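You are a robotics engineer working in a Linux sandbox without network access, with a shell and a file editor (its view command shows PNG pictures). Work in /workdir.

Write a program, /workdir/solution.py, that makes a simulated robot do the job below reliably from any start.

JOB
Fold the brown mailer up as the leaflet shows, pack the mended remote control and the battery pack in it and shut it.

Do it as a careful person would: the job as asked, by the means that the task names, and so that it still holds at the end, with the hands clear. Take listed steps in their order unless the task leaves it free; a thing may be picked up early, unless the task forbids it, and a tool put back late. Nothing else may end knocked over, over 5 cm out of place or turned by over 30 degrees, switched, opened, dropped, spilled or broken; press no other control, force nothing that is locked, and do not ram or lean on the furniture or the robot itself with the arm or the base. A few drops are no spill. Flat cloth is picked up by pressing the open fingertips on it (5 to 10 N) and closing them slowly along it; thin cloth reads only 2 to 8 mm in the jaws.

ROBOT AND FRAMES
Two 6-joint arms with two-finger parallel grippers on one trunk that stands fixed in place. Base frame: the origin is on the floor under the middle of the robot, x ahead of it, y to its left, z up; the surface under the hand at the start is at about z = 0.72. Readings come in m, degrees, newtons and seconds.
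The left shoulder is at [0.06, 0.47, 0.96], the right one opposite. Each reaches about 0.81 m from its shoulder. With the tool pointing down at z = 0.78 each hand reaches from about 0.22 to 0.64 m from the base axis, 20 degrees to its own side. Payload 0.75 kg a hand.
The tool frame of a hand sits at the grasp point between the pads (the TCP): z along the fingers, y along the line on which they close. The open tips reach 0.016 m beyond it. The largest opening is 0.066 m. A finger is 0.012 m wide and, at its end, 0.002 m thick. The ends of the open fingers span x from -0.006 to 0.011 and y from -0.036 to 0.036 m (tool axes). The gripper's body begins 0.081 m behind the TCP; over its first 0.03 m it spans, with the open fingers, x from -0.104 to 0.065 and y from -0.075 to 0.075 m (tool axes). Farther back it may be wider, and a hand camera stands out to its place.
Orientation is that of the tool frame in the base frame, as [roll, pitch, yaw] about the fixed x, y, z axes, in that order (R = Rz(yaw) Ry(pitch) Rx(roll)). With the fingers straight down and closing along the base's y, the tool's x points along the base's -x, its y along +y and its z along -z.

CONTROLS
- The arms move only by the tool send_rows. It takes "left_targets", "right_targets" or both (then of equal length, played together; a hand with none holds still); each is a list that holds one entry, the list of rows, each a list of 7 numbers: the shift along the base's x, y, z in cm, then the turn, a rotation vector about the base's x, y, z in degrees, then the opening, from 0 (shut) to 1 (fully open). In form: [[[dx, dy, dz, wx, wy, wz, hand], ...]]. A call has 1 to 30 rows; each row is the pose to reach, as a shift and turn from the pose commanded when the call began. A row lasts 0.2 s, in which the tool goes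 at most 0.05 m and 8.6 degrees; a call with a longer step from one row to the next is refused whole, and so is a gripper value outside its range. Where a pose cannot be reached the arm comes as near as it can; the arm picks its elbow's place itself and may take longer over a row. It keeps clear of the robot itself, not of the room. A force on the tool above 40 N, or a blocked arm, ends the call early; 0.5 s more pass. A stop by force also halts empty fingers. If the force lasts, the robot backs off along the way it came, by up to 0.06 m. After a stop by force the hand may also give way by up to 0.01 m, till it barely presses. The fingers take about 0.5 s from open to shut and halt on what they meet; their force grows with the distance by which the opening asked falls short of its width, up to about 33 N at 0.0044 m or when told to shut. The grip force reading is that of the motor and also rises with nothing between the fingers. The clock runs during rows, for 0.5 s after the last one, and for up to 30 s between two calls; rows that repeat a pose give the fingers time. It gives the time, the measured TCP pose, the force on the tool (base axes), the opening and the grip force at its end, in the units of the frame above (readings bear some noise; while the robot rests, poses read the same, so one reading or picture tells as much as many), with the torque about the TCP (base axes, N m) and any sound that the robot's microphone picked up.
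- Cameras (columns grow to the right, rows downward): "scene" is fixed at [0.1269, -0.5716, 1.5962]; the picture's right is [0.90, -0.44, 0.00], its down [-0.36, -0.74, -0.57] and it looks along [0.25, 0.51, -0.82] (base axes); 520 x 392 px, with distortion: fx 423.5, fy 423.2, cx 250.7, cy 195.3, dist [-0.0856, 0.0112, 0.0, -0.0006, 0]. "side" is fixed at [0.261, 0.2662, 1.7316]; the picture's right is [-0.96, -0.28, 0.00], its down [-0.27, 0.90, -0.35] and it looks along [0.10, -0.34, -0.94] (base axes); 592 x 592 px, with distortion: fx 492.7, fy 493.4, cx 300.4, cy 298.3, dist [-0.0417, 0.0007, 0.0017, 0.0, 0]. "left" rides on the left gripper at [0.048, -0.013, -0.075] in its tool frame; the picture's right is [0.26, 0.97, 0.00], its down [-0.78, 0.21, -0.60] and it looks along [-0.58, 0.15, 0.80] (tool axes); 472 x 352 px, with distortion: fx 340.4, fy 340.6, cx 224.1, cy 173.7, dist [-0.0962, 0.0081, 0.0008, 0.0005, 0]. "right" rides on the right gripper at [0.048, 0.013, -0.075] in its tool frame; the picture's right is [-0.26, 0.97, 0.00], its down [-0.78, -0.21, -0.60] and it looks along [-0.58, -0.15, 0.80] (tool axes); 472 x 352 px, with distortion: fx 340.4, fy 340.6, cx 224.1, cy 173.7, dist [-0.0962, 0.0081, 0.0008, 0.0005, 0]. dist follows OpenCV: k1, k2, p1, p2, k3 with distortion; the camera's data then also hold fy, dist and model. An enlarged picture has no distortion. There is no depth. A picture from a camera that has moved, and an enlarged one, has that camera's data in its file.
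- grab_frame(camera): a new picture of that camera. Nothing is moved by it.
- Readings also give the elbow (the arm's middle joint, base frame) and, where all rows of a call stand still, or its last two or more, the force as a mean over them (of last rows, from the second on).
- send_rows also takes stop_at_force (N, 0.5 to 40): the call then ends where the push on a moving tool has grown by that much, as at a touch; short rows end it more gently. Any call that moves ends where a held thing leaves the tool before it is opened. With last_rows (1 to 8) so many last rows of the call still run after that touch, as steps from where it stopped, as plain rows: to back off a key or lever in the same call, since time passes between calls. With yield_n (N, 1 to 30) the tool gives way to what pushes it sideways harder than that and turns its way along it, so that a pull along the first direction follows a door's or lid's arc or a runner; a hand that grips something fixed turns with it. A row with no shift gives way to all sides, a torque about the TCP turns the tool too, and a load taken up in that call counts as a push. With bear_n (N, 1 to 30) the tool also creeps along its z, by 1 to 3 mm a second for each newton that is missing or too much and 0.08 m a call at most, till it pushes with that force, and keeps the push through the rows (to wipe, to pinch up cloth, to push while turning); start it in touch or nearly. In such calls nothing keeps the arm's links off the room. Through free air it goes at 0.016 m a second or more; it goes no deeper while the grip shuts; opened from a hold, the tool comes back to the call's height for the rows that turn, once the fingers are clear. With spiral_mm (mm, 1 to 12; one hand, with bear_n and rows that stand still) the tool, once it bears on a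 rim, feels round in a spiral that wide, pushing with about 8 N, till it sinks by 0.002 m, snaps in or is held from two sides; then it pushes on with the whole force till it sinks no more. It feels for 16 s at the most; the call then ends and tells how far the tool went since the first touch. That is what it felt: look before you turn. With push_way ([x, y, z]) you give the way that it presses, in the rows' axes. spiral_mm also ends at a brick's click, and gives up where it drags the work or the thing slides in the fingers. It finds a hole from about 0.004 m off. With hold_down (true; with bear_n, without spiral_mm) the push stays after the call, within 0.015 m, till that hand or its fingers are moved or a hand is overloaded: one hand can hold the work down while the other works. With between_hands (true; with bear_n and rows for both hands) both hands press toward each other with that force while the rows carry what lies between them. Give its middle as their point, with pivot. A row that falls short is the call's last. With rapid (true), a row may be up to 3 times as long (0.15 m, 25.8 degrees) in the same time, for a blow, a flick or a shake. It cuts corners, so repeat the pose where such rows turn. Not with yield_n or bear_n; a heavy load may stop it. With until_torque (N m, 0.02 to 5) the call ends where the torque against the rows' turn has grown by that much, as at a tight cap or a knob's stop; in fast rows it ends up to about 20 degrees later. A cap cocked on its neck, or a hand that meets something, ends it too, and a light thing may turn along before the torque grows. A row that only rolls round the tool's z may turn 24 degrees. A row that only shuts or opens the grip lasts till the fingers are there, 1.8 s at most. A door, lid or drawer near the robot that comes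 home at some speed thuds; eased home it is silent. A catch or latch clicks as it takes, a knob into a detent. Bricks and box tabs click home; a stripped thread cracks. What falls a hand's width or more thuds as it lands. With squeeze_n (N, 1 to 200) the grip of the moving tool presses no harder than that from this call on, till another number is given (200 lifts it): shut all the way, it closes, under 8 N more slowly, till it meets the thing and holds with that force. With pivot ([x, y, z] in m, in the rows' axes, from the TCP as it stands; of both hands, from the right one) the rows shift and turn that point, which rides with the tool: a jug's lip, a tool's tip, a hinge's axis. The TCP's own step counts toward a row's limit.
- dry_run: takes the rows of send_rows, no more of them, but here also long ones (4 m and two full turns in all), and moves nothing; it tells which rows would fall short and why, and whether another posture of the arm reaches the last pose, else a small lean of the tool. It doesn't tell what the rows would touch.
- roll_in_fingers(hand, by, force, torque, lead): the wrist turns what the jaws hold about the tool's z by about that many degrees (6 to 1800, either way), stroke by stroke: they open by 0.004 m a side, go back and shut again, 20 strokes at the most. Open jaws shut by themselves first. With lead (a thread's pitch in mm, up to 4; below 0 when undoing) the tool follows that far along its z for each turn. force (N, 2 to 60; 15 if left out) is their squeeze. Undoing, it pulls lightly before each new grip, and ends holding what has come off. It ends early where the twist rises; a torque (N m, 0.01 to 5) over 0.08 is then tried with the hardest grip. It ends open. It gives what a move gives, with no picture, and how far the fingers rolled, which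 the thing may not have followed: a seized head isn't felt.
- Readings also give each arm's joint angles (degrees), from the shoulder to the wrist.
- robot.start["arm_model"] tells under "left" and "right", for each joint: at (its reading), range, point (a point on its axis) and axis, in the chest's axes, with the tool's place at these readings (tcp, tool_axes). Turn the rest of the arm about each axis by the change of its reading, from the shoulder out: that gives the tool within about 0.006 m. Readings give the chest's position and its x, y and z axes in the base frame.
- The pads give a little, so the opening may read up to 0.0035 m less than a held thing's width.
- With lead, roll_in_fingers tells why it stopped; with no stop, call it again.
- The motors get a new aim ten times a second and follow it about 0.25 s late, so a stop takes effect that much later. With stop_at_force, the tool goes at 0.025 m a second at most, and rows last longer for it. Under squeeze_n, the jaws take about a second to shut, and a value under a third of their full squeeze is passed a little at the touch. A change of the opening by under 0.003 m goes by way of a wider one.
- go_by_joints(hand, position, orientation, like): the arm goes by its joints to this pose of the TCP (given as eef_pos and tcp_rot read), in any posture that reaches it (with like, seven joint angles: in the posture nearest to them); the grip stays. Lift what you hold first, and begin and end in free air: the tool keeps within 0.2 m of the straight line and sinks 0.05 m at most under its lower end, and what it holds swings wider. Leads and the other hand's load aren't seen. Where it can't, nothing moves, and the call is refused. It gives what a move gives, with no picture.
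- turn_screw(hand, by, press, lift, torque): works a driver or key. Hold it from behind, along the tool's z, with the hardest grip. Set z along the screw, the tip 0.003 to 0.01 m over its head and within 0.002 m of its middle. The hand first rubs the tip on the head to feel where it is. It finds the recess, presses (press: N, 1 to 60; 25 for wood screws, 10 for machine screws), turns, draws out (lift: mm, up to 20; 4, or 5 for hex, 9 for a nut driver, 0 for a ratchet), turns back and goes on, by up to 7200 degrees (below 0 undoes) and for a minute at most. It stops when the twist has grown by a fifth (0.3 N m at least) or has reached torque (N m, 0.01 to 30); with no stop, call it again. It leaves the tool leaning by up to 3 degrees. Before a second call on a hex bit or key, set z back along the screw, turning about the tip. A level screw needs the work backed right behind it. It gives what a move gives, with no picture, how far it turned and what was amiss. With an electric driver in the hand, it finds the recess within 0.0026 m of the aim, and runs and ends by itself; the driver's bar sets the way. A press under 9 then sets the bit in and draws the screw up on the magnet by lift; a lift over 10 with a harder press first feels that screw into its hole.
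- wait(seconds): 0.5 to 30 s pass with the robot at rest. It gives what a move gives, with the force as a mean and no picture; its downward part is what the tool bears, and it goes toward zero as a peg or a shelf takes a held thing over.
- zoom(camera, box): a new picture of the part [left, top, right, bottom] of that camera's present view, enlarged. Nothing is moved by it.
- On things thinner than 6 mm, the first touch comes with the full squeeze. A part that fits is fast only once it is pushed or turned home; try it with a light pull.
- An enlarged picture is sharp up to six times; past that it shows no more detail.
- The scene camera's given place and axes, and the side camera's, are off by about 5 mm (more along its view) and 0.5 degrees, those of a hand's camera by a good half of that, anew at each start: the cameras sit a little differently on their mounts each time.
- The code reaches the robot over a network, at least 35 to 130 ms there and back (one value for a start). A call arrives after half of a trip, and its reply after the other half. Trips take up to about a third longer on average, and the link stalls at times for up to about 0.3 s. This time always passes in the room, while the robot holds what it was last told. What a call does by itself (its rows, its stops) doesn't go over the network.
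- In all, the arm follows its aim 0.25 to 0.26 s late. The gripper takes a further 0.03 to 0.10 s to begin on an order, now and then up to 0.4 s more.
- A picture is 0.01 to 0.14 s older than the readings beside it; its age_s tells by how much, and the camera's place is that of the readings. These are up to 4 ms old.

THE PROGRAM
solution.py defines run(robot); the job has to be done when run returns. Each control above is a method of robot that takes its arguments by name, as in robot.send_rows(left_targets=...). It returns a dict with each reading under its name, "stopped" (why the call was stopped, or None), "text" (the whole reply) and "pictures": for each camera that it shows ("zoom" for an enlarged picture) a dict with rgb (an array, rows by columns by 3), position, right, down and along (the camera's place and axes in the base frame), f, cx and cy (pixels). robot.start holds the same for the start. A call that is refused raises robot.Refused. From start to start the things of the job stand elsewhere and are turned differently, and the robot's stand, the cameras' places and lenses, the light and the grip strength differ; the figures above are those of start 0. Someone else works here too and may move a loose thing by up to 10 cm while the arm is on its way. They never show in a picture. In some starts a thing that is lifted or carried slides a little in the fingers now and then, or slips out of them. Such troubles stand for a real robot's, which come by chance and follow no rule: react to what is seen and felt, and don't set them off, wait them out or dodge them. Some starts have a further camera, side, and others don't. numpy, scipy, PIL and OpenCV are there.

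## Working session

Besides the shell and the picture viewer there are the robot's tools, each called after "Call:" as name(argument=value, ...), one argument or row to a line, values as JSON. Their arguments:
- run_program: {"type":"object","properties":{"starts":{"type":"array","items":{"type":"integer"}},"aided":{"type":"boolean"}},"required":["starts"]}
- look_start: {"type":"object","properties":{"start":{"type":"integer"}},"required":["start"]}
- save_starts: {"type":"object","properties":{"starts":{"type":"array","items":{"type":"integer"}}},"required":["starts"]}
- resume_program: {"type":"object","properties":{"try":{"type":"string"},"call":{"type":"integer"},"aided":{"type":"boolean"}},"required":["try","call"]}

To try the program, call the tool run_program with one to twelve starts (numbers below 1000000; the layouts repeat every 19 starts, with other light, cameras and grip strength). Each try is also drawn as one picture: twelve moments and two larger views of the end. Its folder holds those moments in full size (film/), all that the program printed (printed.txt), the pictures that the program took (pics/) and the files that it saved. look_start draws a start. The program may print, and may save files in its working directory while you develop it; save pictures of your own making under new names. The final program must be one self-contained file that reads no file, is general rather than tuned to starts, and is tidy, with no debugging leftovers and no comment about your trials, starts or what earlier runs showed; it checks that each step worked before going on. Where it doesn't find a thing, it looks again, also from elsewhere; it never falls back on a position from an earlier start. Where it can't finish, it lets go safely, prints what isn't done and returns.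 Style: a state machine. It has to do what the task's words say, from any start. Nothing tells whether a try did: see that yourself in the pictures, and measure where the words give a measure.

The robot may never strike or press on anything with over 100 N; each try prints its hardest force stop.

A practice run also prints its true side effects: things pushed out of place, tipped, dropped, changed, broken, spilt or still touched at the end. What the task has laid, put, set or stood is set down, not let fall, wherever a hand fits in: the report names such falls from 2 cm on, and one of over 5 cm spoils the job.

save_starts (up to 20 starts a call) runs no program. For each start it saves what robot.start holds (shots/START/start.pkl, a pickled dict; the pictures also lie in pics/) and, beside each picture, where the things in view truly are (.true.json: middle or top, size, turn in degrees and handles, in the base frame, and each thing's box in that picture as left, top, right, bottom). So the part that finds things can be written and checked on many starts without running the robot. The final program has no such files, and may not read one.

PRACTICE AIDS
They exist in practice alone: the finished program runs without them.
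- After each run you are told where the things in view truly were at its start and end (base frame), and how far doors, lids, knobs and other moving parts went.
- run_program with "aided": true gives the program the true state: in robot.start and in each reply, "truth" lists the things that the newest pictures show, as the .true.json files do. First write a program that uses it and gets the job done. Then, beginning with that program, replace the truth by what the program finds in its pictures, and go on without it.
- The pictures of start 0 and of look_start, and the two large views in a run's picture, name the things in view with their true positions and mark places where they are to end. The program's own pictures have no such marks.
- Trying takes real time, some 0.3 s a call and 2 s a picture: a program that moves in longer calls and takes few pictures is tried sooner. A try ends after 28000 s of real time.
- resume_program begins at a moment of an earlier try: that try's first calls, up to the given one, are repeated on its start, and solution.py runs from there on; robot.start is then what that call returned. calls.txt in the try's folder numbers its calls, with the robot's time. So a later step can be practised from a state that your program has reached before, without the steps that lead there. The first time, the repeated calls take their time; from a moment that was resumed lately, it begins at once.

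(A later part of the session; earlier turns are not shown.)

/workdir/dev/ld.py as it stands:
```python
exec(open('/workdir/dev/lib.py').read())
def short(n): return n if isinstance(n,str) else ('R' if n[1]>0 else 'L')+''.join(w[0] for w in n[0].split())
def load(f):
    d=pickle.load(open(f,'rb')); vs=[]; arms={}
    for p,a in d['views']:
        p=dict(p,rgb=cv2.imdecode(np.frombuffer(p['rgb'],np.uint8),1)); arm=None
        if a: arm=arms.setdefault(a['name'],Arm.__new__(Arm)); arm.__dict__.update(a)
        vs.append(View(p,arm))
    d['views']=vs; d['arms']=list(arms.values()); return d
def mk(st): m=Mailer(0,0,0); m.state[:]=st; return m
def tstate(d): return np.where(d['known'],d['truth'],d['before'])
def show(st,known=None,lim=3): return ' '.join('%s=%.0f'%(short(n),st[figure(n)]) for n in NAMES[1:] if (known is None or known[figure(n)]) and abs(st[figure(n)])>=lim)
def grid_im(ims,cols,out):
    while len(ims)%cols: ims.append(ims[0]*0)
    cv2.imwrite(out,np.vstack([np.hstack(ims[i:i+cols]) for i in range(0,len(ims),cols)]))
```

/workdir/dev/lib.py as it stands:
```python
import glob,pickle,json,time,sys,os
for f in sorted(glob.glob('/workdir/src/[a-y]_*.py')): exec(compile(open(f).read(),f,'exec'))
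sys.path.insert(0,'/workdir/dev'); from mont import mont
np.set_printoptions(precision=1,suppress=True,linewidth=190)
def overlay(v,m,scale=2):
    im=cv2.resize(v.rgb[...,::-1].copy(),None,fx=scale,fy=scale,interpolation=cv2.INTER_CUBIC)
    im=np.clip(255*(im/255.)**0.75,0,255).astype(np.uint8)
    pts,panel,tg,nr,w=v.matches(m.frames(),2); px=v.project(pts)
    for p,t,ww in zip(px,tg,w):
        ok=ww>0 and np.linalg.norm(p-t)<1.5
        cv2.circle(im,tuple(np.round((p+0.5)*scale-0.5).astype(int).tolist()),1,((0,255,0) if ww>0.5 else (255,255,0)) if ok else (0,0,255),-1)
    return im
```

```bash
cd /workdir; cat src/a_base.py; cat dev/h.py; cat dev/ti.py
```

```text
import re
from collections import Counter
from functools import partial

import numpy as np
import cv2
from scipy.spatial.transform import Rotation

TABLE = 0.72
HANDS = ("left", "right")
X, Y, Z = np.eye(3)


class Trouble(Exception):
    """A step did not work out."""


class GiveUp(Exception):
    """A step has failed too often."""


class Slip(Trouble):
    """What a hand carried has left it."""


# ---------------------------------------------------------------- geometry

def unit(v):
    v = np.asarray(v, float)
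    return v / np.linalg.norm(v)


def spin(vector):
    """Rotation matrix of a rotation vector in radians."""
    return cv2.Rodrigues(np.asarray(vector, float))[0]


def turn(axis, degrees):
    return spin(np.asarray(axis, float) * np.radians(degrees))


def log_turn(R):
    return Rotation.from_matrix(R).as_rotvec()


def tool_axes(along, closing):
    """Tool frame with the fingers along one direction, closing along another."""
    z = unit(along)
    y = unit(closing - z * np.dot(closing, z))
    return np.column_stack([np.cross(y, z), y, z])


def rot_z(a):
    c, s = np.cos(a), np.sin(a)
    return np.array([[c, -s, 0], [s, c, 0], [0, 0, 1.0]])


def rot_y(a):
    c, s = np.cos(a), np.sin(a)
    return np.array([[c, 0, s], [0, 1.0, 0], [-s, 0, c]])


def wrap(a):
    return (a + np.pi) % (2 * np.pi) - np.pi


def camera_pose(picture):
    u, _, v = np.linalg.svd(np.column_stack([picture["right"], picture["down"], picture["along"]]))
    return u @ v, np.array(picture["position"], float)


# ---------------------------------------------------------------- the arms

UPPER_ARM = np.array([0.05955, 0.0, 0.3])
FOREARM, HAND_LENGTH = 0.3, 0.1997
TIP = np.array([0.0025, 0.0, 0.016])        # middle of the fingertips, from the TCP
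FULL_OPENING = 0.066
JOINT_LOW = np.radians([-175, -104, 2, -175, -105, -175])
JOINT_HIGH = np.radians([175, 70, 178, 175, 126, 175])
STIFFNESS = np.array([80.0, 280.0, 160.0, 25.0, 60.0, 10.0])        # N m per radian
SAG = np.radians([0, 0.125, 0.115, 0.85, 0.5, 0])                    # per N m of weight
SLACK = np.radians([0.28, 0.17, 0.42, 0.17, 0.15, 0.35])             # friction band
SLACK_PER_LOAD = np.radians([0, 0.062, 0, 0, 0, 0])


class Arm:
    """One arm: its kinematics, their calibration and its friction."""

    def __init__(self, name, reply):
        self.name = name
        self.side = 1 if name == "left" else -1
        self.signs = np.array([-1, 1, 1, -1, 1, -1]) if name == "left" else np.ones(6)
        self.shoulder = np.array([0.06, 0.47 * self.side, 0.96])
        self.offsets, self.stand, self.mount = np.zeros((3, 6))
        self.leaning = np.zeros(6)      # which way each joint last moved
        self.trim = np.zeros(6)         # correction learnt from the readings
        self.push = np.zeros(3)
        self.grip = 1.0
        self.lost = True                # the commanded pose is known only roughly
        self.read(reply)
        self.goal = self.q.copy()
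        self.aim = self.chain(self.q)[:2]
        axes, place = camera_pose(reply["pictures"][name])
        self.eye = self.axes.T @ axes, self.axes.T @ (place - self.tcp) - TIP       # the camera, from the fingertips

    def read(self, reply):
        name = self.name
        rough = np.radians(reply[name + "_joint angles"])[[0, 1, 3, 4, 5, 6]] * self.signs
        self.tcp = np.array(reply[name + "_eef_pos"], float)
        self.axes = Rotation.from_euler("xyz", reply[name + "_tcp_rot"], degrees=True).as_matrix()
        fine = self.solve(self.tcp, self.axes, rough)
        self.q = fine if fine is not None and np.abs(fine - rough).max() < 0.02 else rough
        self.opening = reply[name + "_opening"]
        self.force = np.array(reply[name + "_wrist_force"], float)

    def chain(self, q):
        """TCP, tool axes, and a point and the axis of each joint."""
        waist = rot_z(q[0])
        upper = waist @ rot_y(q[1])
        fore = upper @ rot_y(q[2])
        rolled = fore @ rot_z(q[3])
        R = rolled @ rot_y(q[4]) @ rot_z(q[5])
        elbow = self.shoulder + upper @ UPPER_ARM
        wrist = elbow + fore[:, 2] * FOREARM
        points = np.array([self.shoulder, self.shoulder, elbow, wrist, wrist, wrist])
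        axes = np.array([Z, waist[:, 1], waist[:, 1], fore[:, 2], rolled[:, 1], R[:, 2]])
        return wrist + R[:, 2] * HAND_LENGTH, R, points, axes

    def solve(self, tcp, R, near=None):
        """Joint angles for a TCP pose, or None where it is out of reach."""
        w = tcp - R[:, 2] * HAND_LENGTH - self.shoulder
        upper, kink = np.linalg.norm(UPPER_ARM), np.arctan2(UPPER_ARM[0], UPPER_ARM[2])
        c = (w @ w - upper ** 2 - FOREARM ** 2) / (2 * upper * FOREARM)
        if abs(c) > 1:
            return None
        bend = np.arccos(c)
        lift = np.arctan2(np.hypot(w[0], w[1]), w[2]) - np.arctan2(FOREARM * np.sin(bend), upper + FOREARM * c)
        waist = np.arctan2(w[1], w[0])
        M = (rot_z(waist) @ rot_y(lift + bend)).T @ R
        q = np.array([waist, lift - kink, bend + kink, np.arctan2(M[1, 2], M[0, 2]),
                      np.arccos(np.clip(M[2, 2], -1, 1)), np.arctan2(M[2, 1], -M[2, 0])])
        if near is not None:
            other = np.r_[q[:3], wrap(q[3] + np.pi), -q[4], wrap(q[5] + np.pi)]
            if np.abs(other - near).sum() < np.abs(q - near).sum():
                return other
        return q

    def pose(self, q=None):
        """True place of the fingertips and true tool axes."""
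        tcp, R = self.chain((self.q if q is None else q) + self.offsets)[:2]
        tilt = spin(self.stand[3:])
        return self.shoulder + self.stand[:3] + tilt @ (tcp + R @ TIP - self.shoulder), tilt @ R

    def joints_for(self, tip, R):
        """Readings at which the fingertips truly have this pose, or None."""
        tilt = spin(self.stand[3:]).T
        q = self.solve(self.shoulder + tilt @ (tip - R @ TIP - self.shoulder - self.stand[:3]), tilt @ R)
        return None if q is None else q - self.offsets

    def room(self, tip, R):
        """Degrees left to the nearest joint limit or to the stretched wrist."""
        q = self.joints_for(tip, R)
        if q is None:
            return -90.0
        return np.degrees(min((q - JOINT_LOW).min(), (JOINT_HIGH - q).min(), q[4] - 0.1, q[2] - 0.35))

    def weight(self, q):
        """Torque of the arm's own weight on each joint."""
        _, R, points, axes = self.chain(q)
        elbow, wrist = points[2], points[3]
        torque = np.zeros(6)
        for mass, centre, n in ((0.97, 0.3 * self.shoulder + 0.7 * elbow, 2), (0.85, 0.6 * elbow + 0.4 * wrist, 3),
                                (0.45, 0.25 * elbow + 0.75 * wrist, 4), (0.72, wrist + R @ [-0.01, 0, 0.1], 6)):
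            arm = centre - points[:n]
            torque[:n] += 9.81 * mass * (arm[:, 0] * axes[:n, 1] - arm[:, 1] * axes[:n, 0])
        return torque

    def jacobian(self, q):
        tcp, R, points, axes = self.chain(q)
        return np.cross(axes, tcp + R @ TIP - points).T

    def command(self, q, push):
        """TCP pose to ask for, so that the arm comes to rest at q and pushes with this force."""
        load, effort = self.weight(q), self.jacobian(q).T @ push
        self.leaning = np.clip(self.leaning + (q - self.goal) / np.radians(0.15), -1, 1)
        self.goal, self.push = q, push
        self.slack = SLACK + SLACK_PER_LOAD * np.abs(load - effort)
        return self.chain(q - SAG * load + self.slack * self.leaning + self.trim + effort / STIFFNESS)[:2]

    def miss(self):
        """Where the fingertips are, from where they were to go."""
        return self.pose()[0] - self.pose(self.goal)[0]

    def correct(self):
        """Trim the command by what the joints fell short."""
        short = self.goal - self.q
        wrong = np.abs(short) > np.radians([0.07, 0.07, 0.08, 0.25, 0.2, 0.5])
        back = wrong & (short * self.leaning < 0)
        self.leaning = np.where(back, np.sign(short), self.leaning)
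        self.trim += np.where(wrong, short, 0) - 0.6 * back * self.slack * np.sign(short)
        self.trim = np.clip(self.trim, -0.025, 0.025)


class Way:
    """Rows for one hand, built piece by piece from where it was last sent."""

    def __init__(self, arm):
        self.arm = arm
        self.q, self.grip, self.push = arm.goal, arm.grip, arm.push
        self.tip, self.R = arm.pose(arm.goal)
        self.rows = []

    def add(self, q):
        if q is None or (q < JOINT_LOW).any() or (q > JOINT_HIGH).any() or np.abs(q - self.q).max() > 1.0:
            raise Trouble("the %s arm cannot reach there" % self.arm.name)
        (first, before), (last, after) = self.arm.chain(self.q)[:2], self.arm.chain(q)[:2]
        n = int(max(np.linalg.norm(last - first) / 0.09, np.linalg.norm(log_turn(after @ before.T)) / 0.33)) + 1
        self.rows += [(self.q + (q - self.q) * (k + 1) / n, self.grip, self.push) for k in range(n)]
        self.q = q

    def to(self, tip=None, R=None, grip=None, push=None, step=0.025, degrees=6.0):
        """Go straight to a pose of the fingertips."""
        tip = self.tip if tip is None else np.asarray(tip, float)
        R = self.R if R is None else R
        start, end = self.push, self.push if push is None else np.asarray(push, float)
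        self.grip = self.grip if grip is None else grip
        about = log_turn(R @ self.R.T)
        n = int(max(np.linalg.norm(tip - self.tip) / step, np.degrees(np.linalg.norm(about)) / degrees) + 0.999) or 1
        for s in np.arange(1, n + 1) / n:
            self.push = start + (end - start) * s
            self.add(self.arm.joints_for(self.tip + (tip - self.tip) * s, spin(about * s) @ self.R))
        self.tip, self.R = tip, R
        return self

    def by(self, shift, **more):
        return self.to(self.tip + shift, **more)

    def stay(self, rows=1):
        for _ in range(rows):
            self.add(self.q)
        return self

    def swing(self, tip, R, grip=None):
        """Go to a pose through free air, the fingertips straight, the wrist by its joints."""
        tip = np.asarray(tip, float)
        first, last = self.q, self.arm.joints_for(tip, R)
        if last is None:
            raise Trouble("the %s arm cannot reach there" % self.arm.name)
        self.grip = self.grip if grip is None else grip
        n = int(max(np.linalg.norm(tip - self.tip) / 0.06, np.abs(last - first).max() / 0.24) + 2)
        for s in np.arange(1, n + 1) / n:
            s = 0.5 * s + 0.25 * (1 - np.cos(np.pi * s))
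            q = first + (last - first) * s
            for _ in range(3):
                error = self.tip + (tip - self.tip) * s - self.arm.pose(q)[0]
                q[:3] += np.linalg.lstsq(self.arm.jacobian(q)[:, :3], error, rcond=1e-2)[0]
            self.add(q)
        self.tip, self.R = tip, R
        return self


class Body:
    """Both arms, and the calls that move them."""

    def __init__(self, robot):
        self.robot = robot
        self.arms = {name: Arm(name, robot.start) for name in HANDS}
        self.left, self.right = self.arms["left"], self.arms["right"]
        self.reply = robot.start
        self.clicks, self.carrying = 0, False

    def take(self, reply):
        self.reply = reply
        for arm in self.arms.values():
            arm.read(reply)
        self.clicks += reply["text"].lower().count("click")

    def steer(self, arm, tcp, R):
        """Command a pose outright, so that the commanded pose is known exactly afterwards."""
        like = np.insert(np.degrees(arm.goal * arm.signs), 2, 0.0)
        angles = Rotation.from_matrix(R).as_euler("xyz", degrees=True)
        for _ in range(3):
            self.take(self.robot.go_by_joints(hand=arm.name, position=tcp.tolist(), orientation=angles.tolist(),
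                                              like=like.tolist()))
            if not self.reply["stopped"]:
                arm.aim, arm.lost = (tcp, R), False
                return
            self.halted()
        raise Trouble(self.reply["stopped"])

    def halted(self):
        """After a stop the robot commands both hands to where they are."""
        for arm in self.arms.values():
            arm.aim, arm.lost = (arm.tcp, arm.axes), True

    def regain(self, arm):
        """Make sure of the commanded pose of a hand that stands in free air."""
        if arm.lost or np.linalg.norm(arm.miss()) > 0.008:
            arm.trim[:] = 0
            self.steer(arm, *arm.command(arm.goal, np.zeros(3)))

    def send(self, ways, first, **options):
        """Send up to 30 rows in one call; tell how many of them ran."""
        targets, aims, long_rows = {}, {}, False
        for way in ways:
            arm, rows = way.arm, []
            before = arm.aim
            for q, grip, push in way.rows[first:first + 30]:
                tcp, R = arm.command(q, push)
                rows.append([*((tcp - arm.aim[0]) * 100), *np.degrees(log_turn(R @ arm.aim[1].T)), grip])
                long_rows |= np.linalg.norm(tcp - before[0]) > 0.049
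                long_rows |= np.linalg.norm(log_turn(R @ before[1].T)) > 0.148
                before, arm.grip = (tcp, R), grip
            targets[arm.name + "_targets"] = [np.array(rows).tolist()]
            aims[arm] = before
        if long_rows:
            targets["rapid"] = True
        self.take(self.robot.send_rows(**targets, **options))
        for arm, aim in aims.items():
            arm.aim = aim
        stop = self.reply["stopped"] or ""
        if not stop and "out of reach" not in self.reply["text"]:
            return len(rows)
        row = re.search(r"row (\d+)", stop)
        done = int(row.group(1)) if row else len(rows)
        for way in ways:
            way.arm.goal, way.arm.grip, way.arm.push = way.rows[first + done - 1]
        self.resume(aims, stop)
        return done

    def resume(self, moving, stop):
        """Take the hands up again after a call that was cut short."""
        harmless = "left the tool" in stop or not stop
        if stop:
            self.halted()
        for arm in moving:
            self.steer(arm, *(arm.command(arm.goal, arm.push) if harmless else arm.command(arm.q, np.zeros(3))))
        if not harmless:
            raise Trouble(stop)
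        for arm in self.arms.values():
            if arm.lost:
                self.play(Way(arm).stay())
        if stop and self.carrying:
            raise Slip(stop)

    def play(self, *ways, **options):
        """Send the rows of one or two hands."""
        count, first = max(len(way.rows) for way in ways), 0
        for way in ways:
            way.stay(count - len(way.rows))
        while first < count:
            first += self.send(ways, first, **options)

    def settle(self, *arms, within=0.001, tries=3):
        """Bring hands that stand in free air closely to where they were sent."""
        for _ in range(tries):
            off = [arm for arm in arms if np.linalg.norm(arm.miss()) > within]
            if not off:
                return
            for arm in off:
                arm.correct()
            self.play(*[Way(arm).stay() for arm in off])

    def go(self, *ways, within=0.001):
        """Play rows that end in free air, and settle there."""
        for way in ways:
            way.arm.trim *= 0.5
        self.play(*ways)
        self.settle(*[way.arm for way in ways], within=within)

    def wait(self, seconds):
        self.take(self.robot.wait(seconds=seconds))

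# ======== development harness
import pickle, time, base64, traceback, zlib
from PIL import Image
np.set_printoptions(precision=1,suppress=True,linewidth=170)
_print=print
def print(*a,**k):
    with open('log.txt','a') as f: _print(*a,file=f,**k)
TN={'front':'front wall','back':'back wall','lid':'lid','flap':'tuck flap'}
for s_,n_ in ((1,'right'),(-1,'left')):
    for a_,b_ in (('front ear','front ear'),('back ear','back ear'),('wing','lid wing'),('outer','outer wall'),('top','wall top'),('inner','inner wall')): TN[a_,s_]=n_+' '+b_
def short(n): return n if isinstance(n,str) else ('R' if n[1]>0 else 'L')+''.join(w[0] for w in n[0].split())
class D: T={}; fresh=set(); gauge=np.zeros(3); calls=0; k=0; job=None; marks=0; pics={}; cpu=0
def upd(r):
    for t in r.get('truth',[]) or []: n=t['name'].replace('brown mailer ',''); D.T[n]=t; D.fresh.add(n)
def to_mine(x,y,yaw):
    p=turn(Z,D.gauge[2])[:2,:2]@[x-330,y]+[330,0]+D.gauge[:2]; return np.r_[p,yaw+D.gauge[2]]
def truth(like):
    m=Mailer(0,0,0); m.state[3:]=like[3:]; known=np.zeros(len(like),bool); known[:3]=True
    for k,n in TN.items():
        if n in D.fresh: m[k]=D.T[n]['now']; known[figure(k)]=True
    Rb=turn(Z,D.T['brown mailer']['yaw'])
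    for k,c,sg in (('front','front ear',1),('back','back ear',-1),('lid','wing',-1)):
        v=[q*np.array(D.T[TN[c,q]]['axis'])@Rb for q in (1,-1) if TN[c,q] in D.fresh]
        if v and not known[figure(k)] and (k!='lid' or known[figure('back')]):
            v=np.mean(v,0); m[k]=(np.degrees(np.arctan2(sg*v[2],-v[1]))+90)%360-90-(m['back'] if k=='lid' else 0); known[figure(k)]=True
    F=m.frames(); A=[[0,0]]; B=[D.T['brown mailer']['centre'][:2]]
    for k,n in TN.items():
        i=q=NAMES.index(k); ok=True
        while q: ok&=known[q+2]; q=PARENT[q]
        if not ok or n not in D.fresh or not isinstance(k,str) and k[0] not in('outer','top','inner'): continue
        A.append((F[0][i]@HINGE[i]+F[1][i])[:2]); B.append(D.T[n]['pivot'][:2])
        P=OUTLINES[i]; c=np.r_[(P.min(0)+P.max(0))/2,1.5]
        if k in('front','back','lid') or k[0] in('outer','top'): A.append((F[0][i]@c+F[1][i])[:2]); B.append(D.T[n]['centre'][:2])
    A=np.array(A);B=np.array(B)*1000; a=A-A.mean(0); b=B-B.mean(0); y0=np.radians(D.T['brown mailer']['yaw'])
    yaw=np.arctan2((a[:,0]*b[:,1]-a[:,1]*b[:,0]).sum()+1000*np.sin(y0),(a*b).sum()+1000*np.cos(y0))
    m.state[:3]=to_mine(*(B.mean(0)-rot_z(yaw)[:2,:2]@A.mean(0)),np.degrees(yaw)); return m.state,known
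class Spy:
    def __init__(s,r):
        s.r=r; s.start=dict(r.start); s.Refused=r.Refused; upd(r.start)
        if STATE: s.start['pictures']={n:dict(right=X,down=Y,along=Z,position=X) for n in HANDS}
    def __getattr__(s,n):
        def f(**k):
            D.calls+=1
            if n not in('grab_frame','zoom'): D.fresh=set()
            r=getattr(s.r,n)(**k); upd(r)
            if r.get('stopped'): print('   STOP',r['stopped'][:75])
            for line in r.get('text','').split('\n'):
                if any(w in line.lower() for w in ('click','thud','sound','crack','heard','short','reach')): print('   TEXT',line[:200])
            return r
        return f
_init=View.__init__
def init(s,p,arm=None):
    _init(s,p,arm); s.raw=(p,pickle.loads(pickle.dumps(arm.__dict__)) if arm else None)
View.__init__=init
def dump(kind,views,**more):
    D.k+=1; name='%s%02d'%(kind,D.k)
    raws=[(dict(p,rgb=cv2.imencode('.png',p['rgb'])[1].tobytes()),a) for p,a in (v.raw for v in views)]
    pickle.dump(dict(views=raws,T=D.T,fresh=D.fresh,gauge=D.gauge,**more),open(name+'.pkl','wb')); return name
def show(st,known=None,ref=None,lim=3):
    return ' '.join('%s=%.0f'%(short(n),st[figure(n)]) for n in NAMES[1:] if (known is None or known[figure(n)]) and abs(st[figure(n)]-(0 if ref is None else ref[figure(n)]))>=lim)
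_measure=measure
def measure(m,views,creases,earlier):
    before=m.state.copy(); t0=time.process_time(); ok=_measure(m,views,creases,earlier); got=m.state.copy(); cpu=time.process_time()-t0
    if 'brown mailer' not in D.T:
        name=dump('look',views,before=before,creases=creases,got=got,earlier=earlier); print(name,'%.0fs'%D.job.body.reply['clock'],ok,got[:3],show(got,ref=D.last,lim=2.5)); D.last=got; return ok
    tr,known=truth(got); name=dump('look',views,before=before,creases=creases,truth=tr,known=known,got=got,earlier=earlier)
    want=np.array([n in creases and len(creases)<8 for n in NAMES[1:]]); e=got-tr
    print(name,'%.0fs'%D.job.body.reply['clock'],tr[:3],show(tr,known,np.where(np.r_[0,0,0,want],-999,D.last),2.5),'| err',e[:3],show(e,known,lim=3.5),'q%.2f'%m.q[1],'' if ok else 'NOT OK')
    D.last=np.where(known,tr,D.last)
    if TRUST: m.state[:]=np.where(known,tr,before); return True
    return ok
D.last=np.zeros(19)
_spot=spot
def spot(it,views):
    ok=_spot(it,views); t=[x for n,x in D.T.items() if it.name in n]
    if not t: print(dump('item',views,item=it.name),ok,it.state); return ok
    t=t[0]; tr=to_mine(*np.array(t['centre'][:2])*1000,t['yaw']+90*(it.colour=='dark')); e=it.state-tr; e[2]=(e[2]+90)%180-90
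    print(dump('item',views,item=it.name,truth=tr),it.name[:6],'%.2f'%ok,tr,'z',t['centre'][2],'err',e,it.size[2],np.array(it.q)*100)
    if TRUST: it.state[:]=tr; return 1
    return ok
_showing=Item.showing
def showing(it,views,least=0.6):
    r=_showing(it,views,least)
    if least<0.5: print(dump('item',views,item=it.name),'pre-grasp %.2f'%r,it.state,np.array(it.q)*100)
    return r
Item.showing=showing
_survey=Hands.survey
def survey(s):
    views=_survey(s)
    if 'brown mailer' in D.T:
        tr=truth(s.mailer.state)[0]; D.gauge=np.r_[0,0,s.mailer.state[2]-tr[2]]; D.gauge[:2]=s.mailer.state[:2]-to_mine(*tr[:3])[:2]
    print(dump('survey',views,got=s.mailer.state),'gauge',D.gauge,[np.degrees(a.offsets) for a in s.arms]); return views
Hands.survey=survey
def mark(job,state):
    D.marks+=1; S=dict(arms={a.name:a.__dict__ for a in job.arms},mailer=job.mailer.state,attempts=job.attempts,tabs=job.tabs,unpacked=len(job.unpacked),state=state,gauge=D.gauge,last=D.last,clock=job.body.reply['clock'],calls=D.calls)
    pickle.dump(S,open('mark%02d.pkl'%D.marks,'wb')); print('-- m%d %s (call %d)'%(D.marks,state,D.calls)) if state!=D.state else None; D.state=state
    if state==STOP_AT: raise SystemExit
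D.state=None
for n_ in 'begin side_creases lid_up front_wall back_wall ears walls_upright side_walls pack lid_flaps shut'.split():
    def w_(s,f=getattr(Job,n_),n=n_): mark(s,n); return f(s)
    setattr(Job,n_,w_)
def note(job,arm,tag=''):
    w=job.way(arm); tr,known=truth(job.mailer.state); F=w.frame
    print('    ',tag,arm.name[0],'miss',arm.miss()@F*1000,'F',arm.force@F,'op %.1f'%(arm.opening*1000),'box',tr[:3]-job.mailer.state[:3],show(tr,known,job.mailer.state,4))
_play=Body.play
def play(s,*ways,**o):
    _play(s,*ways,**o); st=[f for f in traceback.extract_stack() if f.name in NOTES]
    if st and 'brown mailer' in D.T and not any(f.name in('settle','go','stand_back','resume') for f in traceback.extract_stack()): note(D.job,ways[0].arm,'%s:%d'%(st[-1].name,st[-1].lineno))
Body.play=play
def setup(robot):
    job=D.job=Job(Spy(robot)); state='begin'
    if STATE:
        S=pickle.loads(base64.b64decode(STATE))
        for a in job.arms: a.__dict__.update(S['arms'][a.name])
        job.mailer.state[:]=S['mailer']; job.last_seen=job.mailer.state.copy(); job.tabs=S.get('tabs',Counter(left=2,right=2)); job.attempts=S['attempts']; job.unpacked=job.unpacked[2-S['unpacked']:]; state=S['state']; D.gauge=S['gauge']; D.last=S['last']; D.calls=S['calls']
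    return job,state
def run(robot):
    job,state=setup(robot)
    try: job.run(state)
    except SystemExit: pass
    except Exception: print(traceback.format_exc())
    _print(open('log.txt').read().strip().split('\n')[-1][:200])
# offline test of spot
exec(open('/workdir/dev/ld.py').read())
def items(): return [Item("remote control", "dark", 128, 42, 16), Item("battery pack", "yellow", 56, 34, 16)]
def to_mine(g,x,y,yaw): p=turn(Z,g[2])[:2,:2]@[x-330,y]+[330,0]+g[:2]; return np.r_[p,yaw+g[2]]
ims=[]
for f in sorted(sum([glob.glob('runs/'+g) for g in sys.argv[1:]],[])):
    d=load(f); out=f[5:-4]; im=[v.rgb[...,::-1].copy() for v in d['views']]
    for it in items():
        t0=time.time(); ok=spot(it,d['views'])>0.3; t=[x for n,x in d['T'].items() if it.name in n]
        e=it.state*1
        if t: t=t[0]; e=it.state-to_mine(d['gauge'],*np.array(t['centre'][:2])*1000,t['yaw']+90*(it.colour=='dark')); e[2]=(e[2]+90)%180-90
        out+=' | %s %s%s %.2f %.2f %.2f'%('Y' if ok else '-',e,'E' if it.size[2]>16 else '',*it.q)
        for v,i in zip(d['views'],im):
            cv2.polylines(i,[cv2.convexHull(v.project(it.solid()[0]).astype(np.int32))],True,(0,255,0) if ok else (0,0,255))
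            for c in cv2.findContours((v.votes[it.colour]>0).astype(np.uint8),cv2.RETR_LIST,cv2.CHAIN_APPROX_NONE)[0]: i[c[:,0,1],c[:,0,0]]=(255,100,0)
    print(out); ims+=[cv2.resize(i,(354,264)) for i in im]
grid_im(ims[:20],4,'view/it.png')
```

```bash
cd /workdir; for k in 10 15; do echo "=== $k"; sed -n '/pack (call/,$p' runs/080_start$k/log.txt | head -22; grep -n STOP runs/080_start$k/log.txt; done; echo ==== 7; sed -n '/pack (call/,$p' runs/080_start7/log.txt
```

```text
=== 10
-- m20 pack (call 235)
item20 remote 0.96 [ 312.9 -323.2   31.1] z 0.728 err [-0.9 -1.8 -0.1] 16 [103.   95.8 -91.8]
item21 remote 0.80 [ 312.9 -323.2   31.1] z 0.728 err [-7.9 -4.8 -0.1] 16 [102.2  80.4 -73.1]
item22 pre-grasp 0.00 [ 313. -324.   33.] [ 74.6  75.  -18.7]
item23 remote 0.56 [ 312.9 -323.2   31.1] z 0.728 err [ -1.9 338.2  57.9] 42 [107.6  55.9 -83.4]
item24 remote 0.95 [ 312.9 -323.2   31.1] z 0.728 err [-0.9 -1.8  0.9] 16 [104.1  94.6 -92. ]
item25 remote 0.76 [ 312.9 -323.2   31.1] z 0.728 err [-9.9 -5.8  0.4] 16 [101.4  76.1 -80.8]
item26 pre-grasp 0.00 [ 311.  -325.    32.5] [ 74.   77.  -17.4]
item27 remote 0.56 [ 312.9 -323.2   31.1] z 0.728 err [ -1.9 338.2  57.9] 42 [107.6  55.9 -83.4]
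item28 remote 0.95 [ 312.9 -323.2   31.1] z 0.728 err [-0.9 -1.8 -0.1] 16 [102.9  95.4 -88.5]
item29 remote 0.84 [ 312.9 -323.2   31.1] z 0.728 err [-8.9 -4.8 -0.1] 16 [101.2  84.1 -75.4]
item30 pre-grasp 0.00 [ 312. -324.   32.] [ 72.3  75.1 -18.5]
item31 remote 0.56 [ 312.9 -323.2   31.1] z 0.728 err [ -1.9 338.2  57.9] 42 [107.6  55.9 -83.4]
item32 remote 0.95 [ 312.9 -323.2   31.1] z 0.728 err [-0.9 -1.8 -0.1] 16 [103.6  95.3 -91.5]
item33 remote 0.82 [ 312.9 -323.2   31.1] z 0.728 err [-9.9 -5.8 -0.1] 16 [100.9  81.7 -78.1]
item34 pre-grasp 0.00 [ 311. -325.   33.] [ 73.7  76.6 -18.5]
item35 remote 0.56 [ 312.9 -323.2   31.1] z 0.728 err [ -1.9 338.2  57.9] 42 [107.6  55.9 -83.4]
item36 remote 0.97 [ 312.9 -323.2   31.1] z 0.728 err [-0.9 -1.8  0.4] 16 [102.4  96.6 -88.9]
item37 remote 0.81 [ 312.9 -323.2   31.1] z 0.728 err [-17.9 -10.8  -0.1] 16 [ 94.6  81.1 -79.8]
item38 remote 0.44 [ 312.9 -323.2   31.1] z 0.728 err [-7.9 -4.8 -0.1] 16 [102.3  44.4 -90.2]
item39 remote 0.56 [ 312.9 -323.2   31.1] z 0.728 err [ -1.9 338.2  57.9] 42 [107.6  55.9 -83.4]
item40 remote 0.94 [ 312.9 -323.2   31.1] z 0.728 err [-0.9 -0.8  1.4] 16 [103.8  93.9 -90.8]
31:   STOP stopped in row 21 (right hand): the held thing left the tool; the commanded
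35:   STOP stopped in row 21 (left hand): the held thing left the tool; the commanded 
=== 15
-- m27 pack (call 317)
item29 remote 0.98 [ 258.7 -320.7    5.9] z 0.728 err [-1.7 -0.3 -3.9] 16 [103.5  98.2 -31. ]
item30 remote 0.95 [ 258.7 -320.7    5.9] z 0.728 err [-3.7 -1.3  0.6] 16 [102.3  95.  -80.6]
item31 pre-grasp 0.00 [ 257.  -322.     7.5] [ 67.6  82.6 -13.6]
item32 remote 0.72 [ 258.7 -320.7    5.9] z 0.728 err [ 47.3 340.7  81.1] 42 [108.1  72.4 -77.5]
item33 remote 0.96 [ 258.7 -320.7    5.9] z 0.728 err [-1.7 -7.3  8.1] 16 [104.6  96.  -32.3]
item34 remote 0.72 [ 258.7 -320.7    5.9] z 0.728 err [-3.7 -1.3  0.1] 16 [102.2  72.  -80.3]
item35 pre-grasp 0.00 [ 257. -322.    7.] [ 64.4  82.9 -11.4]
item36 remote 0.72 [ 258.7 -320.7    5.9] z 0.728 err [ 47.3 340.7  81.1] 42 [108.1  72.4 -77.5]
item37 remote 0.97 [ 258.7 -320.7    5.9] z 0.728 err [-2.7 -7.3  6.6] 16 [104.1  96.7 -24.7]
item38 remote 0.73 [ 258.7 -320.7    5.9] z 0.728 err [-3.7 -1.3  0.1] 16 [102.2  73.1 -81.2]
item39 pre-grasp 0.00 [ 257. -322.    8.] [ 67.3  82.7 -12.7]
item40 remote 0.72 [ 258.7 -320.7    5.9] z 0.728 err [ 47.3 340.7  81.1] 42 [108.1  72.4 -77.5]
item41 remote 0.95 [ 258.7 -320.7    5.9] z 0.728 err [-1.7 -7.3  8.1] 16 [104.   94.8 -30.5]
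item42 remote 0.81 [ 258.7 -320.7    5.9] z 0.728 err [-2.7 -1.3  0.1] 16 [102.2  81.1 -71.8]
item43 pre-grasp 0.00 [ 258. -322.    8.] [ 69.8  81.6 -12.9]
item44 remote 0.72 [ 258.7 -320.7    5.9] z 0.728 err [ 47.3 340.7  81.1] 42 [108.1  72.4 -77.5]
item45 remote 0.97 [ 258.7 -320.7    5.9] z 0.728 err [-0.7 -6.3  6.1] 16 [103.7  96.9 -28.7]
item46 remote 0.77 [ 258.7 -320.7    5.9] z 0.728 err [-2.7 -1.3  0.1] 16 [102.3  77.1 -81.2]
item47 pre-grasp 0.00 [ 258. -322.    8.] [ 68.7  81.6 -13.8]
item48 remote 0.72 [ 258.7 -320.7    5.9] z 0.728 err [ 47.3 340.7  81.1] 42 [108.1  72.4 -77.5]
item49 remote 0.97 [ 258.7 -320.7    5.9] z 0.728 err [-2.7 -7.3  6.1] 16 [104.1  97.3 -29. ]
15:   STOP stopped in row 2 (right hand): the force on the tool passed its limit at 44
46:   STOP stopped in row 21 (right hand): the held thing left the tool; the commanded
55:   STOP stopped in row 21 (left hand): the held thing left the tool; the commanded 
==== 7
-- m23 pack (call 296)
item26 remote 0.99 [ 282.7 -358.3   -4.2] z 0.728 err [-1.7  1.3 -1.3] 16 [103.5  98.6 -34.4]
item27 remote 0.99 [ 282.7 -358.3   -4.2] z 0.728 err [-3.7  0.3  0.2] 16 [102.5  98.8 -68.6]
item28 pre-grasp 0.76 [ 281. -358.   -4.] [ 65.5  75.6 -35. ]
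     put:1440 r miss [-1.9  0.2 -0. ] F [ 4.8 -4.1  3.3] op 41.1 box [ 1.7 -1.2  0.9] Rfe=90 Lfe=90 Lbe=90
     put:1442 r miss [-3.3  2.8  0.5] F [-3.4  2.6 -1.8] op 48.5 box [-1.3 -1.8  1. ] Rfe=90
look29 742s [385.3   2.7 -91.1]  | err [-0.2  0.6 -0.2] Rfe=-5 Lfe=-5 Lbe=-5 q0.93 
item30 remote 0.44 [375.7   7.5 268.8] z 0.731 err [ 1.3  0.5 -4.8] 16 [103.6  44.3 -99.6]
item31 batter 0.90 [ 428.7 -352.7 -101.2] z 0.728 err [-2.7 -1.3 -1.8] 16 [104.7  90.4 -97.5]
item32 batter 0.96 [ 428.7 -352.7 -101.2] z 0.728 err [-1.7 -0.3  0.7] 16 [103.4  95.8 -96.4]
item33 pre-grasp 0.93 [ 427.  -353.    78.5] [101.4  93.  -97.5]
     put:1440 r miss [-0.  -0.9 -1. ] F [ 4.3 -2.1  0.8] op 55.0 box [ 0.1 -0.7  0.2] Lfe=90 Lbe=90
     put:1442 r miss [-2.8  2.8 -0.4] F [-3.6  2.2 -1. ] op 62.2 box [ 0.1 -0.7  0.3] Rfe=90
look34 776s [385.3   2.7 -91.1]  | err [-0.2  0.7 -0.2] Rfe=-5 Lfe=-5 Lbe=-5 q0.93 
item35 batter 0.87 [417.7   2.3  87.8] z 0.731 err [ 3.3 -0.3  0.2] 16 [105.7  86.9 -82.7]
-- m28 lid_flaps (call 334)
   STOP stopped in row 23 (right hand): the held thing left the tool; the commanded
     fold_flap:1453 r miss [-1.8 -1.4  0.9] F [-0.1 -2.2  1.6] op 10.8 box [ 4.   2.6 -0.1] flap=109 Rfe=90 Lfe=90
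     fold_flap:1457 r miss [ 1.1 -0.7 -1.7] F [-2.1  4.  -2.3] op 34.1 box [ 3.6  3.  -0. ] Rfe=90 Lfe=90
     fold_wing:1466 r miss [1.7 6.7 3. ] F [ 2.6 -3.6  2.6] op 0.0 box [ 2.6  3.3 -0.6] back=88 Rfe=90 Rw=3 Lfe=90
     fold_wing:1466 r miss [ 3.1  1.5 -1.3] F [-1.1  2.8 -3.3] op 0.0 box [ 2.3  3.4 -0.4] back=88 Rfe=90 Rw=8 Lfe=90
     fold_wing:1467 r miss [-0.9 -1.5  1.9] F [-1.1  3.7 -2. ] op 0.0 box [ 2.3  3.4 -0.4] back=88 Rfe=90 Rw=8 Lfe=90
look36 831s [387.3   6.9 -91.6] back=88 flap=61 Rw=8 | err [ 0.1  0.4 -0.1] Rfe=-5 Lfe=-5 Lbe=-5 q0.96 
     fold_wing:1466 r miss [ 0.1  5.7 -1.1] F [ 2.2 -3.5  3.3] op 0.0 box [ 3.6 -0.5  0.2] Rfe=90 Lfe=90
     fold_wing:1466 r miss [-0.4 -0.6 -4.2] F [-1.1  3.3 -4.2] op 0.0 box [ 3.5 -0.5  0.3] Rfe=90 Rw=13 Lfe=90
     fold_wing:1467 r miss [-0.1  1.3 -3.2] F [-1.8  3.  -2.4] op 0.0 box [ 3.5 -0.5  0.3] Rfe=90 Rw=13 Lfe=90
look37 880s [390.9   6.8 -91.5] flap=60 Rw=13 | err [ 0.1  0.6 -0. ] Rfe=-5 Lfe=-5 Lbe=-5 q0.95 
     fold_wing:1466 r miss [-0.4  5.2  2.7] F [ 3.7 -4.3  2.9] op 0.1 box [ 1.9 -0.  -0.6] lid=-4 Rfe=90 Rw=151 Lfe=90
     fold_wing:1466 r miss [-1.7  5.3 -1.1] F [-1.9  3.  -2.4] op 0.1 box [ 1.9  0.3 -0.6] Rfe=90 Rw=90 Lfe=90
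     fold_wing:1467 r miss [-0.8  4.6 -1.5] F [-0.3  3.2 -3.7] op 0.1 box [ 1.9  0.4 -0.7] Rfe=90 Rw=90 Lfe=90
look38 925s [393.2   7.7 -92.2] flap=61 Rw=90 | err [ 0.2  0.5 -0.3] Rfe=-5 Lfe=-5 Lbe=-5 q0.95 
     fold_wing:1466 l miss [-0.5  4.8  5.5] F [ 3.  -4.8  2.3] op 0.0 box [ 1.4 -1.1  0.1] lid=-5 Rfe=90 Lfe=90 Lbe=90 Lw=148
     fold_wing:1466 l miss [0.1 1.9 0.5] F [-0.4  3.6 -2.6] op 0.0 box [ 1.3 -1.3  0. ] Rfe=90 Lfe=90 Lbe=90 Lw=88
     fold_wing:1467 l miss [-0.4 -0.2  0.6] F [-1.1  2.5 -3.6] op 0.0 box [ 1.3 -1.3  0. ] Rfe=90 Lfe=90 Lbe=90 Lw=88
look39 969s [394.7   7.  -92.5] flap=61 Lw=88 | err [ 0.4  0.4 -0.1] Rfe=-5 Rw=4 Lfe=-5 Lbe=-5 Lw=5 q0.94 
-- m33 shut (call 404)
     shut_lid:1481 l miss [-2.  -8.8 -7.3] F [-2.7  2.9  0.2] op 38.9 box [ 4.9 -0.5  0.1] lid=42 flap=111 Lfe=90 Lbe=90 Lw=88
     shut_lid:1485 l miss [-0.9 -3.6 -2.7] F [-0.7  1.   3.9] op 39.7 box [6.7 0.  0.1] lid=71 flap=102 Lfe=90 Lbe=90 Lw=88
     shut_lid:1489 l miss [ 1.3 -4.  -1.9] F [ 2.6 -1.7 11.1] op 66.2 box [2.2 2.1 0.4] lid=91 flap=88 Rfe=90 Lfe=90 Lbe=90
     shut_lid:1491 l miss [ 0.5  0.2 -1.6] F [-1.5  2.9 -2.7] op 65.5 box [2.3 2.1 0.5] lid=91 flap=88 Lfe=90 Lbe=90
look40 1009s [397.3   9.7 -92.2] back=91 lid=91 Rw=90 Lw=89 | err [-0.1  0.8 -0.1] lid=6 Rfe=-5 Rbe=-4 Lfe=-5 Lbe=-5 q0.94 
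The mailer is folded, packed and shut.
```

```bash
cd /workdir; for k in 6 8; do echo "=== $k"; sed -n '/ ears (call/,$p' runs/080_start$k/log.txt | cut -c1-190| head -60; done
```

```text
=== 6
-- m13 ears (call 144)
look14 348s [381.1   1.8 -91.8]  | err [-0.9  0.4 -0.2]  q0.94 
look15 399s [379.7   3.1 -92.4] front=82 back=77 Rfe=86 | err [-0.1  0.4  0. ] Rt=-5 q0.97 
look16 463s [379.7   3.1 -92. ] front=81 back=80 Lfe=86 Lbe=83 | err [-0.8  0.2 -0.1] Rt=-5 q0.97 
-- m16 walls_upright (call 181)
look17 510s [376.    3.8 -91.1] front=85 back=84 | err [-0.4 -0.1  0. ] Rt=-4 Lw=-4 q0.97 
-- m18 side_walls (call 192)
look18 542s [377.7  10.  -90.2] front=89 Rbe=86 Ro=50 | err [0.4 0.5 0.2]  q0.81 
   TEXT heard: click, click
look19 574s [378.4  10.7 -90. ] Rfe=90 Ro=90 Rt=80 | err [ 0.3 -0.1  0.1] Rfe=-4 q0.98 
look20 602s [383.7   6.3 -90.8] Rbe=90 Ri=99 Lo=50 | err [ 0.2 -0.5  0.3] Rfe=-4 q0.81 
look21 632s [384.2   6.5 -90.4] Lo=52 Lt=54 Li=61 | err [-0.1  0.9  0.2] Rfe=-4 Lt=-18 Li=18 q0.92 
look22 677s [380.9   4.2 -89.1] Lo=13 Lt=76 Li=18 | err [-0.3 -0.3  0. ] Rfe=-4 Lo=5 Lt=-57 Li=58 q0.98 
look23 715s [382.6   3.7 -88.5] Lo=24 | err [-1.8 -1.3 -0.6] Rfe=-4 Rw=-5 q0.79 
look24 726s [382.2   3.6 -88.6] Lo=24 Lt=76 Li=18 | err [-0.7 -0.1 -0.1] Rfe=-4 Lt=-54 Li=56 q0.95 
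look25 759s [384.9   1.6 -88.3] Lo=24 | err [-1.1 -1.6 -0.4] Rfe=-4 Rw=-4 q0.82 
look26 770s [384.8   1.7 -88.6] Lo=24 Lt=76 Li=18 | err [-0.5 -0.3  0. ] Rfe=-4 Lt=-52 Li=54 q0.94 
Not done: could not lock the left side wall; the steps from 'side walls' on are left.
=== 8
-- m13 ears (call 143)
look14 352s [383.9   0.6 -91.4]  | err [-0.7  0.5 -0.2] Rt=-4 q0.94 
look15 402s [381.8   0.6 -92.2] front=82 back=79 Rfe=86 | err [-0.3  0.8  0. ] Rt=-4 Lw=-4 q0.94 
look16 468s [382.3   0.2 -92.3] front=81 back=81 Lfe=88 Lbe=83 | err [-0.6  0.3 -0.1] Rw=-4 Rt=-4 Lw=-4 Lt=-4 q0.96 
-- m16 walls_upright (call 180)
look17 520s [375.8   1.9 -90.4] front=86 back=85 | err [-0.1  0.1  0. ] Rw=-4 Rt=-4 Lw=-5 Lt=-4 q0.97 
-- m18 side_walls (call 194)
look18 551s [379.1   4.9 -88.9] front=89 Rbe=87 Ro=50 | err [ 0.5  0.2 -0.2] Lw=-4 Li=4 q0.88 
look19 584s [379.1   3.7 -89.5] front=86 Ro=52 Rt=53 Ri=56 | err [0.3 1.  0.1] Rt=-37 Ri=39 Lw=-5 Li=4 q0.96 
   STOP stopped in row 7 (right hand): the force on the tool passed its limit at 40
side walls: stopped in row 7 (right hand): the force on the tool passed its limit at 40 N (the readings are from after the stop); the commanded pose is now the measured one
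look20 626s [388.7  19.4 -86.2] Rt=76 Ri=6 | err [-0.1 -0.8 -0.2] Rw=-4 Rt=-75 Ri=80 Lw=-4 Lt=-10 Li=14 q0.95 
look21 690s [388.5  23.2 -86.3] Rt=76 Ri=8 | err [ 0.3 -0.2 -0. ] flap=-4 Rw=-4 Rt=-60 Ri=71 Lw=-5 Lt=-10 Li=13 q0.96 
     tow:1190 r miss [ 1.5  0.2 -2. ] F [-2.   1.6  0. ] op 2.7 box [-0.7 -0.2 -0.2] Rt=76 Ri=8
     tow:1196 r miss [-0.6 -0.2 -1.9] F [-3.8  2.5 -0.1] op 2.7 box [-1.9  2.7  0.5] Rt=76 Ri=8
     tow:1198 r miss [1.1 1.7 1. ] F [-3.2  3.1 -1.2] op 33.4 box [-3.1  1.   0.8] Rt=76 Ri=8 Lw=-0
look22 722s [381.9   0.9 -89.2]  | err [ 0.5 -0.8  0.2] Rw=-4 Rt=-60 Ri=73 Lw=-5 Lt=-10 Li=13 q0.94 
   STOP stopped in row 6 (right hand): the force on the tool passed its limit at 40
side walls: stopped in row 6 (right hand): the force on the tool passed its limit at 40 N (the readings are from after the stop); the commanded pose is now the measured one
look23 750s [390.5  10.9 -86.5]  | err [ 0.6 -1.2  0.2] flap=-5 Rw=-4 Rt=-64 Ri=76 Lw=-5 Lt=-10 Li=12 q0.94 
Not done: could not lock the right side wall; the steps from 'side walls' on are left.
```

```bash
cd /workdir; cat dev/ld.py; python3 dev/ti.py '080_start3/item3[023].pkl' '080_start5/item3[13].pkl' '080_start9/item33.pkl' '080_start10/item2[0-3].pkl' '080_start15/item29.pkl' '080_start15/item3[0-4].pkl'
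```

```text
exec(open('/workdir/dev/lib.py').read())
def short(n): return n if isinstance(n,str) else ('R' if n[1]>0 else 'L')+''.join(w[0] for w in n[0].split())
def load(f):
    d=pickle.load(open(f,'rb')); vs=[]; arms={}
    for p,a in d['views']:
        p=dict(p,rgb=cv2.imdecode(np.frombuffer(p['rgb'],np.uint8),1)); arm=None
        if a: arm=arms.setdefault(a['name'],Arm.__new__(Arm)); arm.__dict__.update(a)
        vs.append(View(p,arm))
    d['views']=vs; d['arms']=list(arms.values()); return d
def mk(st): m=Mailer(0,0,0); m.state[:]=st; return m
def tstate(d): return np.where(d['known'],d['truth'],d['before'])
def show(st,known=None,lim=3): return ' '.join('%s=%.0f'%(short(n),st[figure(n)]) for n in NAMES[1:] if (known is None or known[figure(n)]) and abs(st[figure(n)])>=lim)
def grid_im(ims,cols,out):
    while len(ims)%cols: ims.append(ims[0]*0)
    cv2.imwrite(out,np.vstack([np.hstack(ims[i:i+cols]) for i in range(0,len(ims),cols)]))
080_start10/item20 | Y [-0.9 -1.8 -0.1] 1.03 0.96 -0.92 | - [-0.9  1.  -0.1] 1.05 -0.12 -1.00
080_start10/item21 | Y [-7.9 -4.8 -0.1] 1.02 0.80 -0.73 | Y [  4.1  11.  -83.1] 1.03 0.40 -0.84
080_start10/item22 | - [ 0.1 -2.8  3.9] 0.75 0.76 -0.18 | - [-127.9    5.   -86.6] 0.08 -1.00 -1.00
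080_start10/item23 | Y [ -1.9 338.2  58.9]E 1.07 0.55 -0.83 | - [ 0.1 -2.   1.9] 0.09 0.75 -1.00
080_start15/item29 | Y [-1.7 -0.3 -3.9] 1.04 0.98 -0.31 | Y [0.4 1.  0.1] 1.04 0.49 -1.00
080_start15/item30 | Y [-3.7 -1.3  0.6] 1.02 0.95 -0.81 | Y [-0.6 -0.   8.6] 0.76 0.84 -0.95
080_start15/item31 | - [-1.7 -1.3  2.1] 0.68 0.83 -0.14 | - [-203.6    4.    58.1] 0.08 -1.00 -1.00
080_start15/item32 | Y [ 47.3 332.7  81.6]E 1.08 0.74 -0.79 | - [ 0.4 -0.   0.1] 0.08 0.68 -1.00
080_start15/item33 | Y [-1.7 -7.3  8.1] 1.05 0.96 -0.32 | Y [-0.6  1.   2.1] 1.04 0.45 -1.00
080_start15/item34 | Y [-3.7 -1.3  0.1] 1.02 0.72 -0.80 | Y [-0.6 -0.  -0.9] 0.95 0.87 -1.00
080_start3/item30 | - [  62.8 -495.6   -4.2] 0.01 -0.88 -0.99 | - [-13.5  -0.9   1.8]E 1.06 -0.26 -1.00
080_start3/item32 | Y [-1.2  0.4 -2.2] 1.04 0.45 -0.99 | - [ 0.5  2.1 -3.2] 0.15 0.53 -0.99
080_start3/item33 | - [  62.8 -494.6   -3.7] 0.01 -0.85 -0.99 | - [-17.5  -0.9   0.8]E 1.07 -0.32 -1.00
080_start5/item31 | - [  30.6 -441.4  -85.9] 0.05 -1.00 -1.00 | - [-0.9 -0.2  0.6] 1.04 0.09 -1.00
080_start5/item33 | Y [2.6 0.6 1.1] 1.04 0.45 -1.00 | - [-1.9 -1.2 -2.9] 0.09 0.67 -1.00
080_start9/item33 | Y [-219.1 -392.6    3.8]E 0.67 0.93 -0.56 | - [-0.6  1.  -0.7] 1.04 0.14 -1.00
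```

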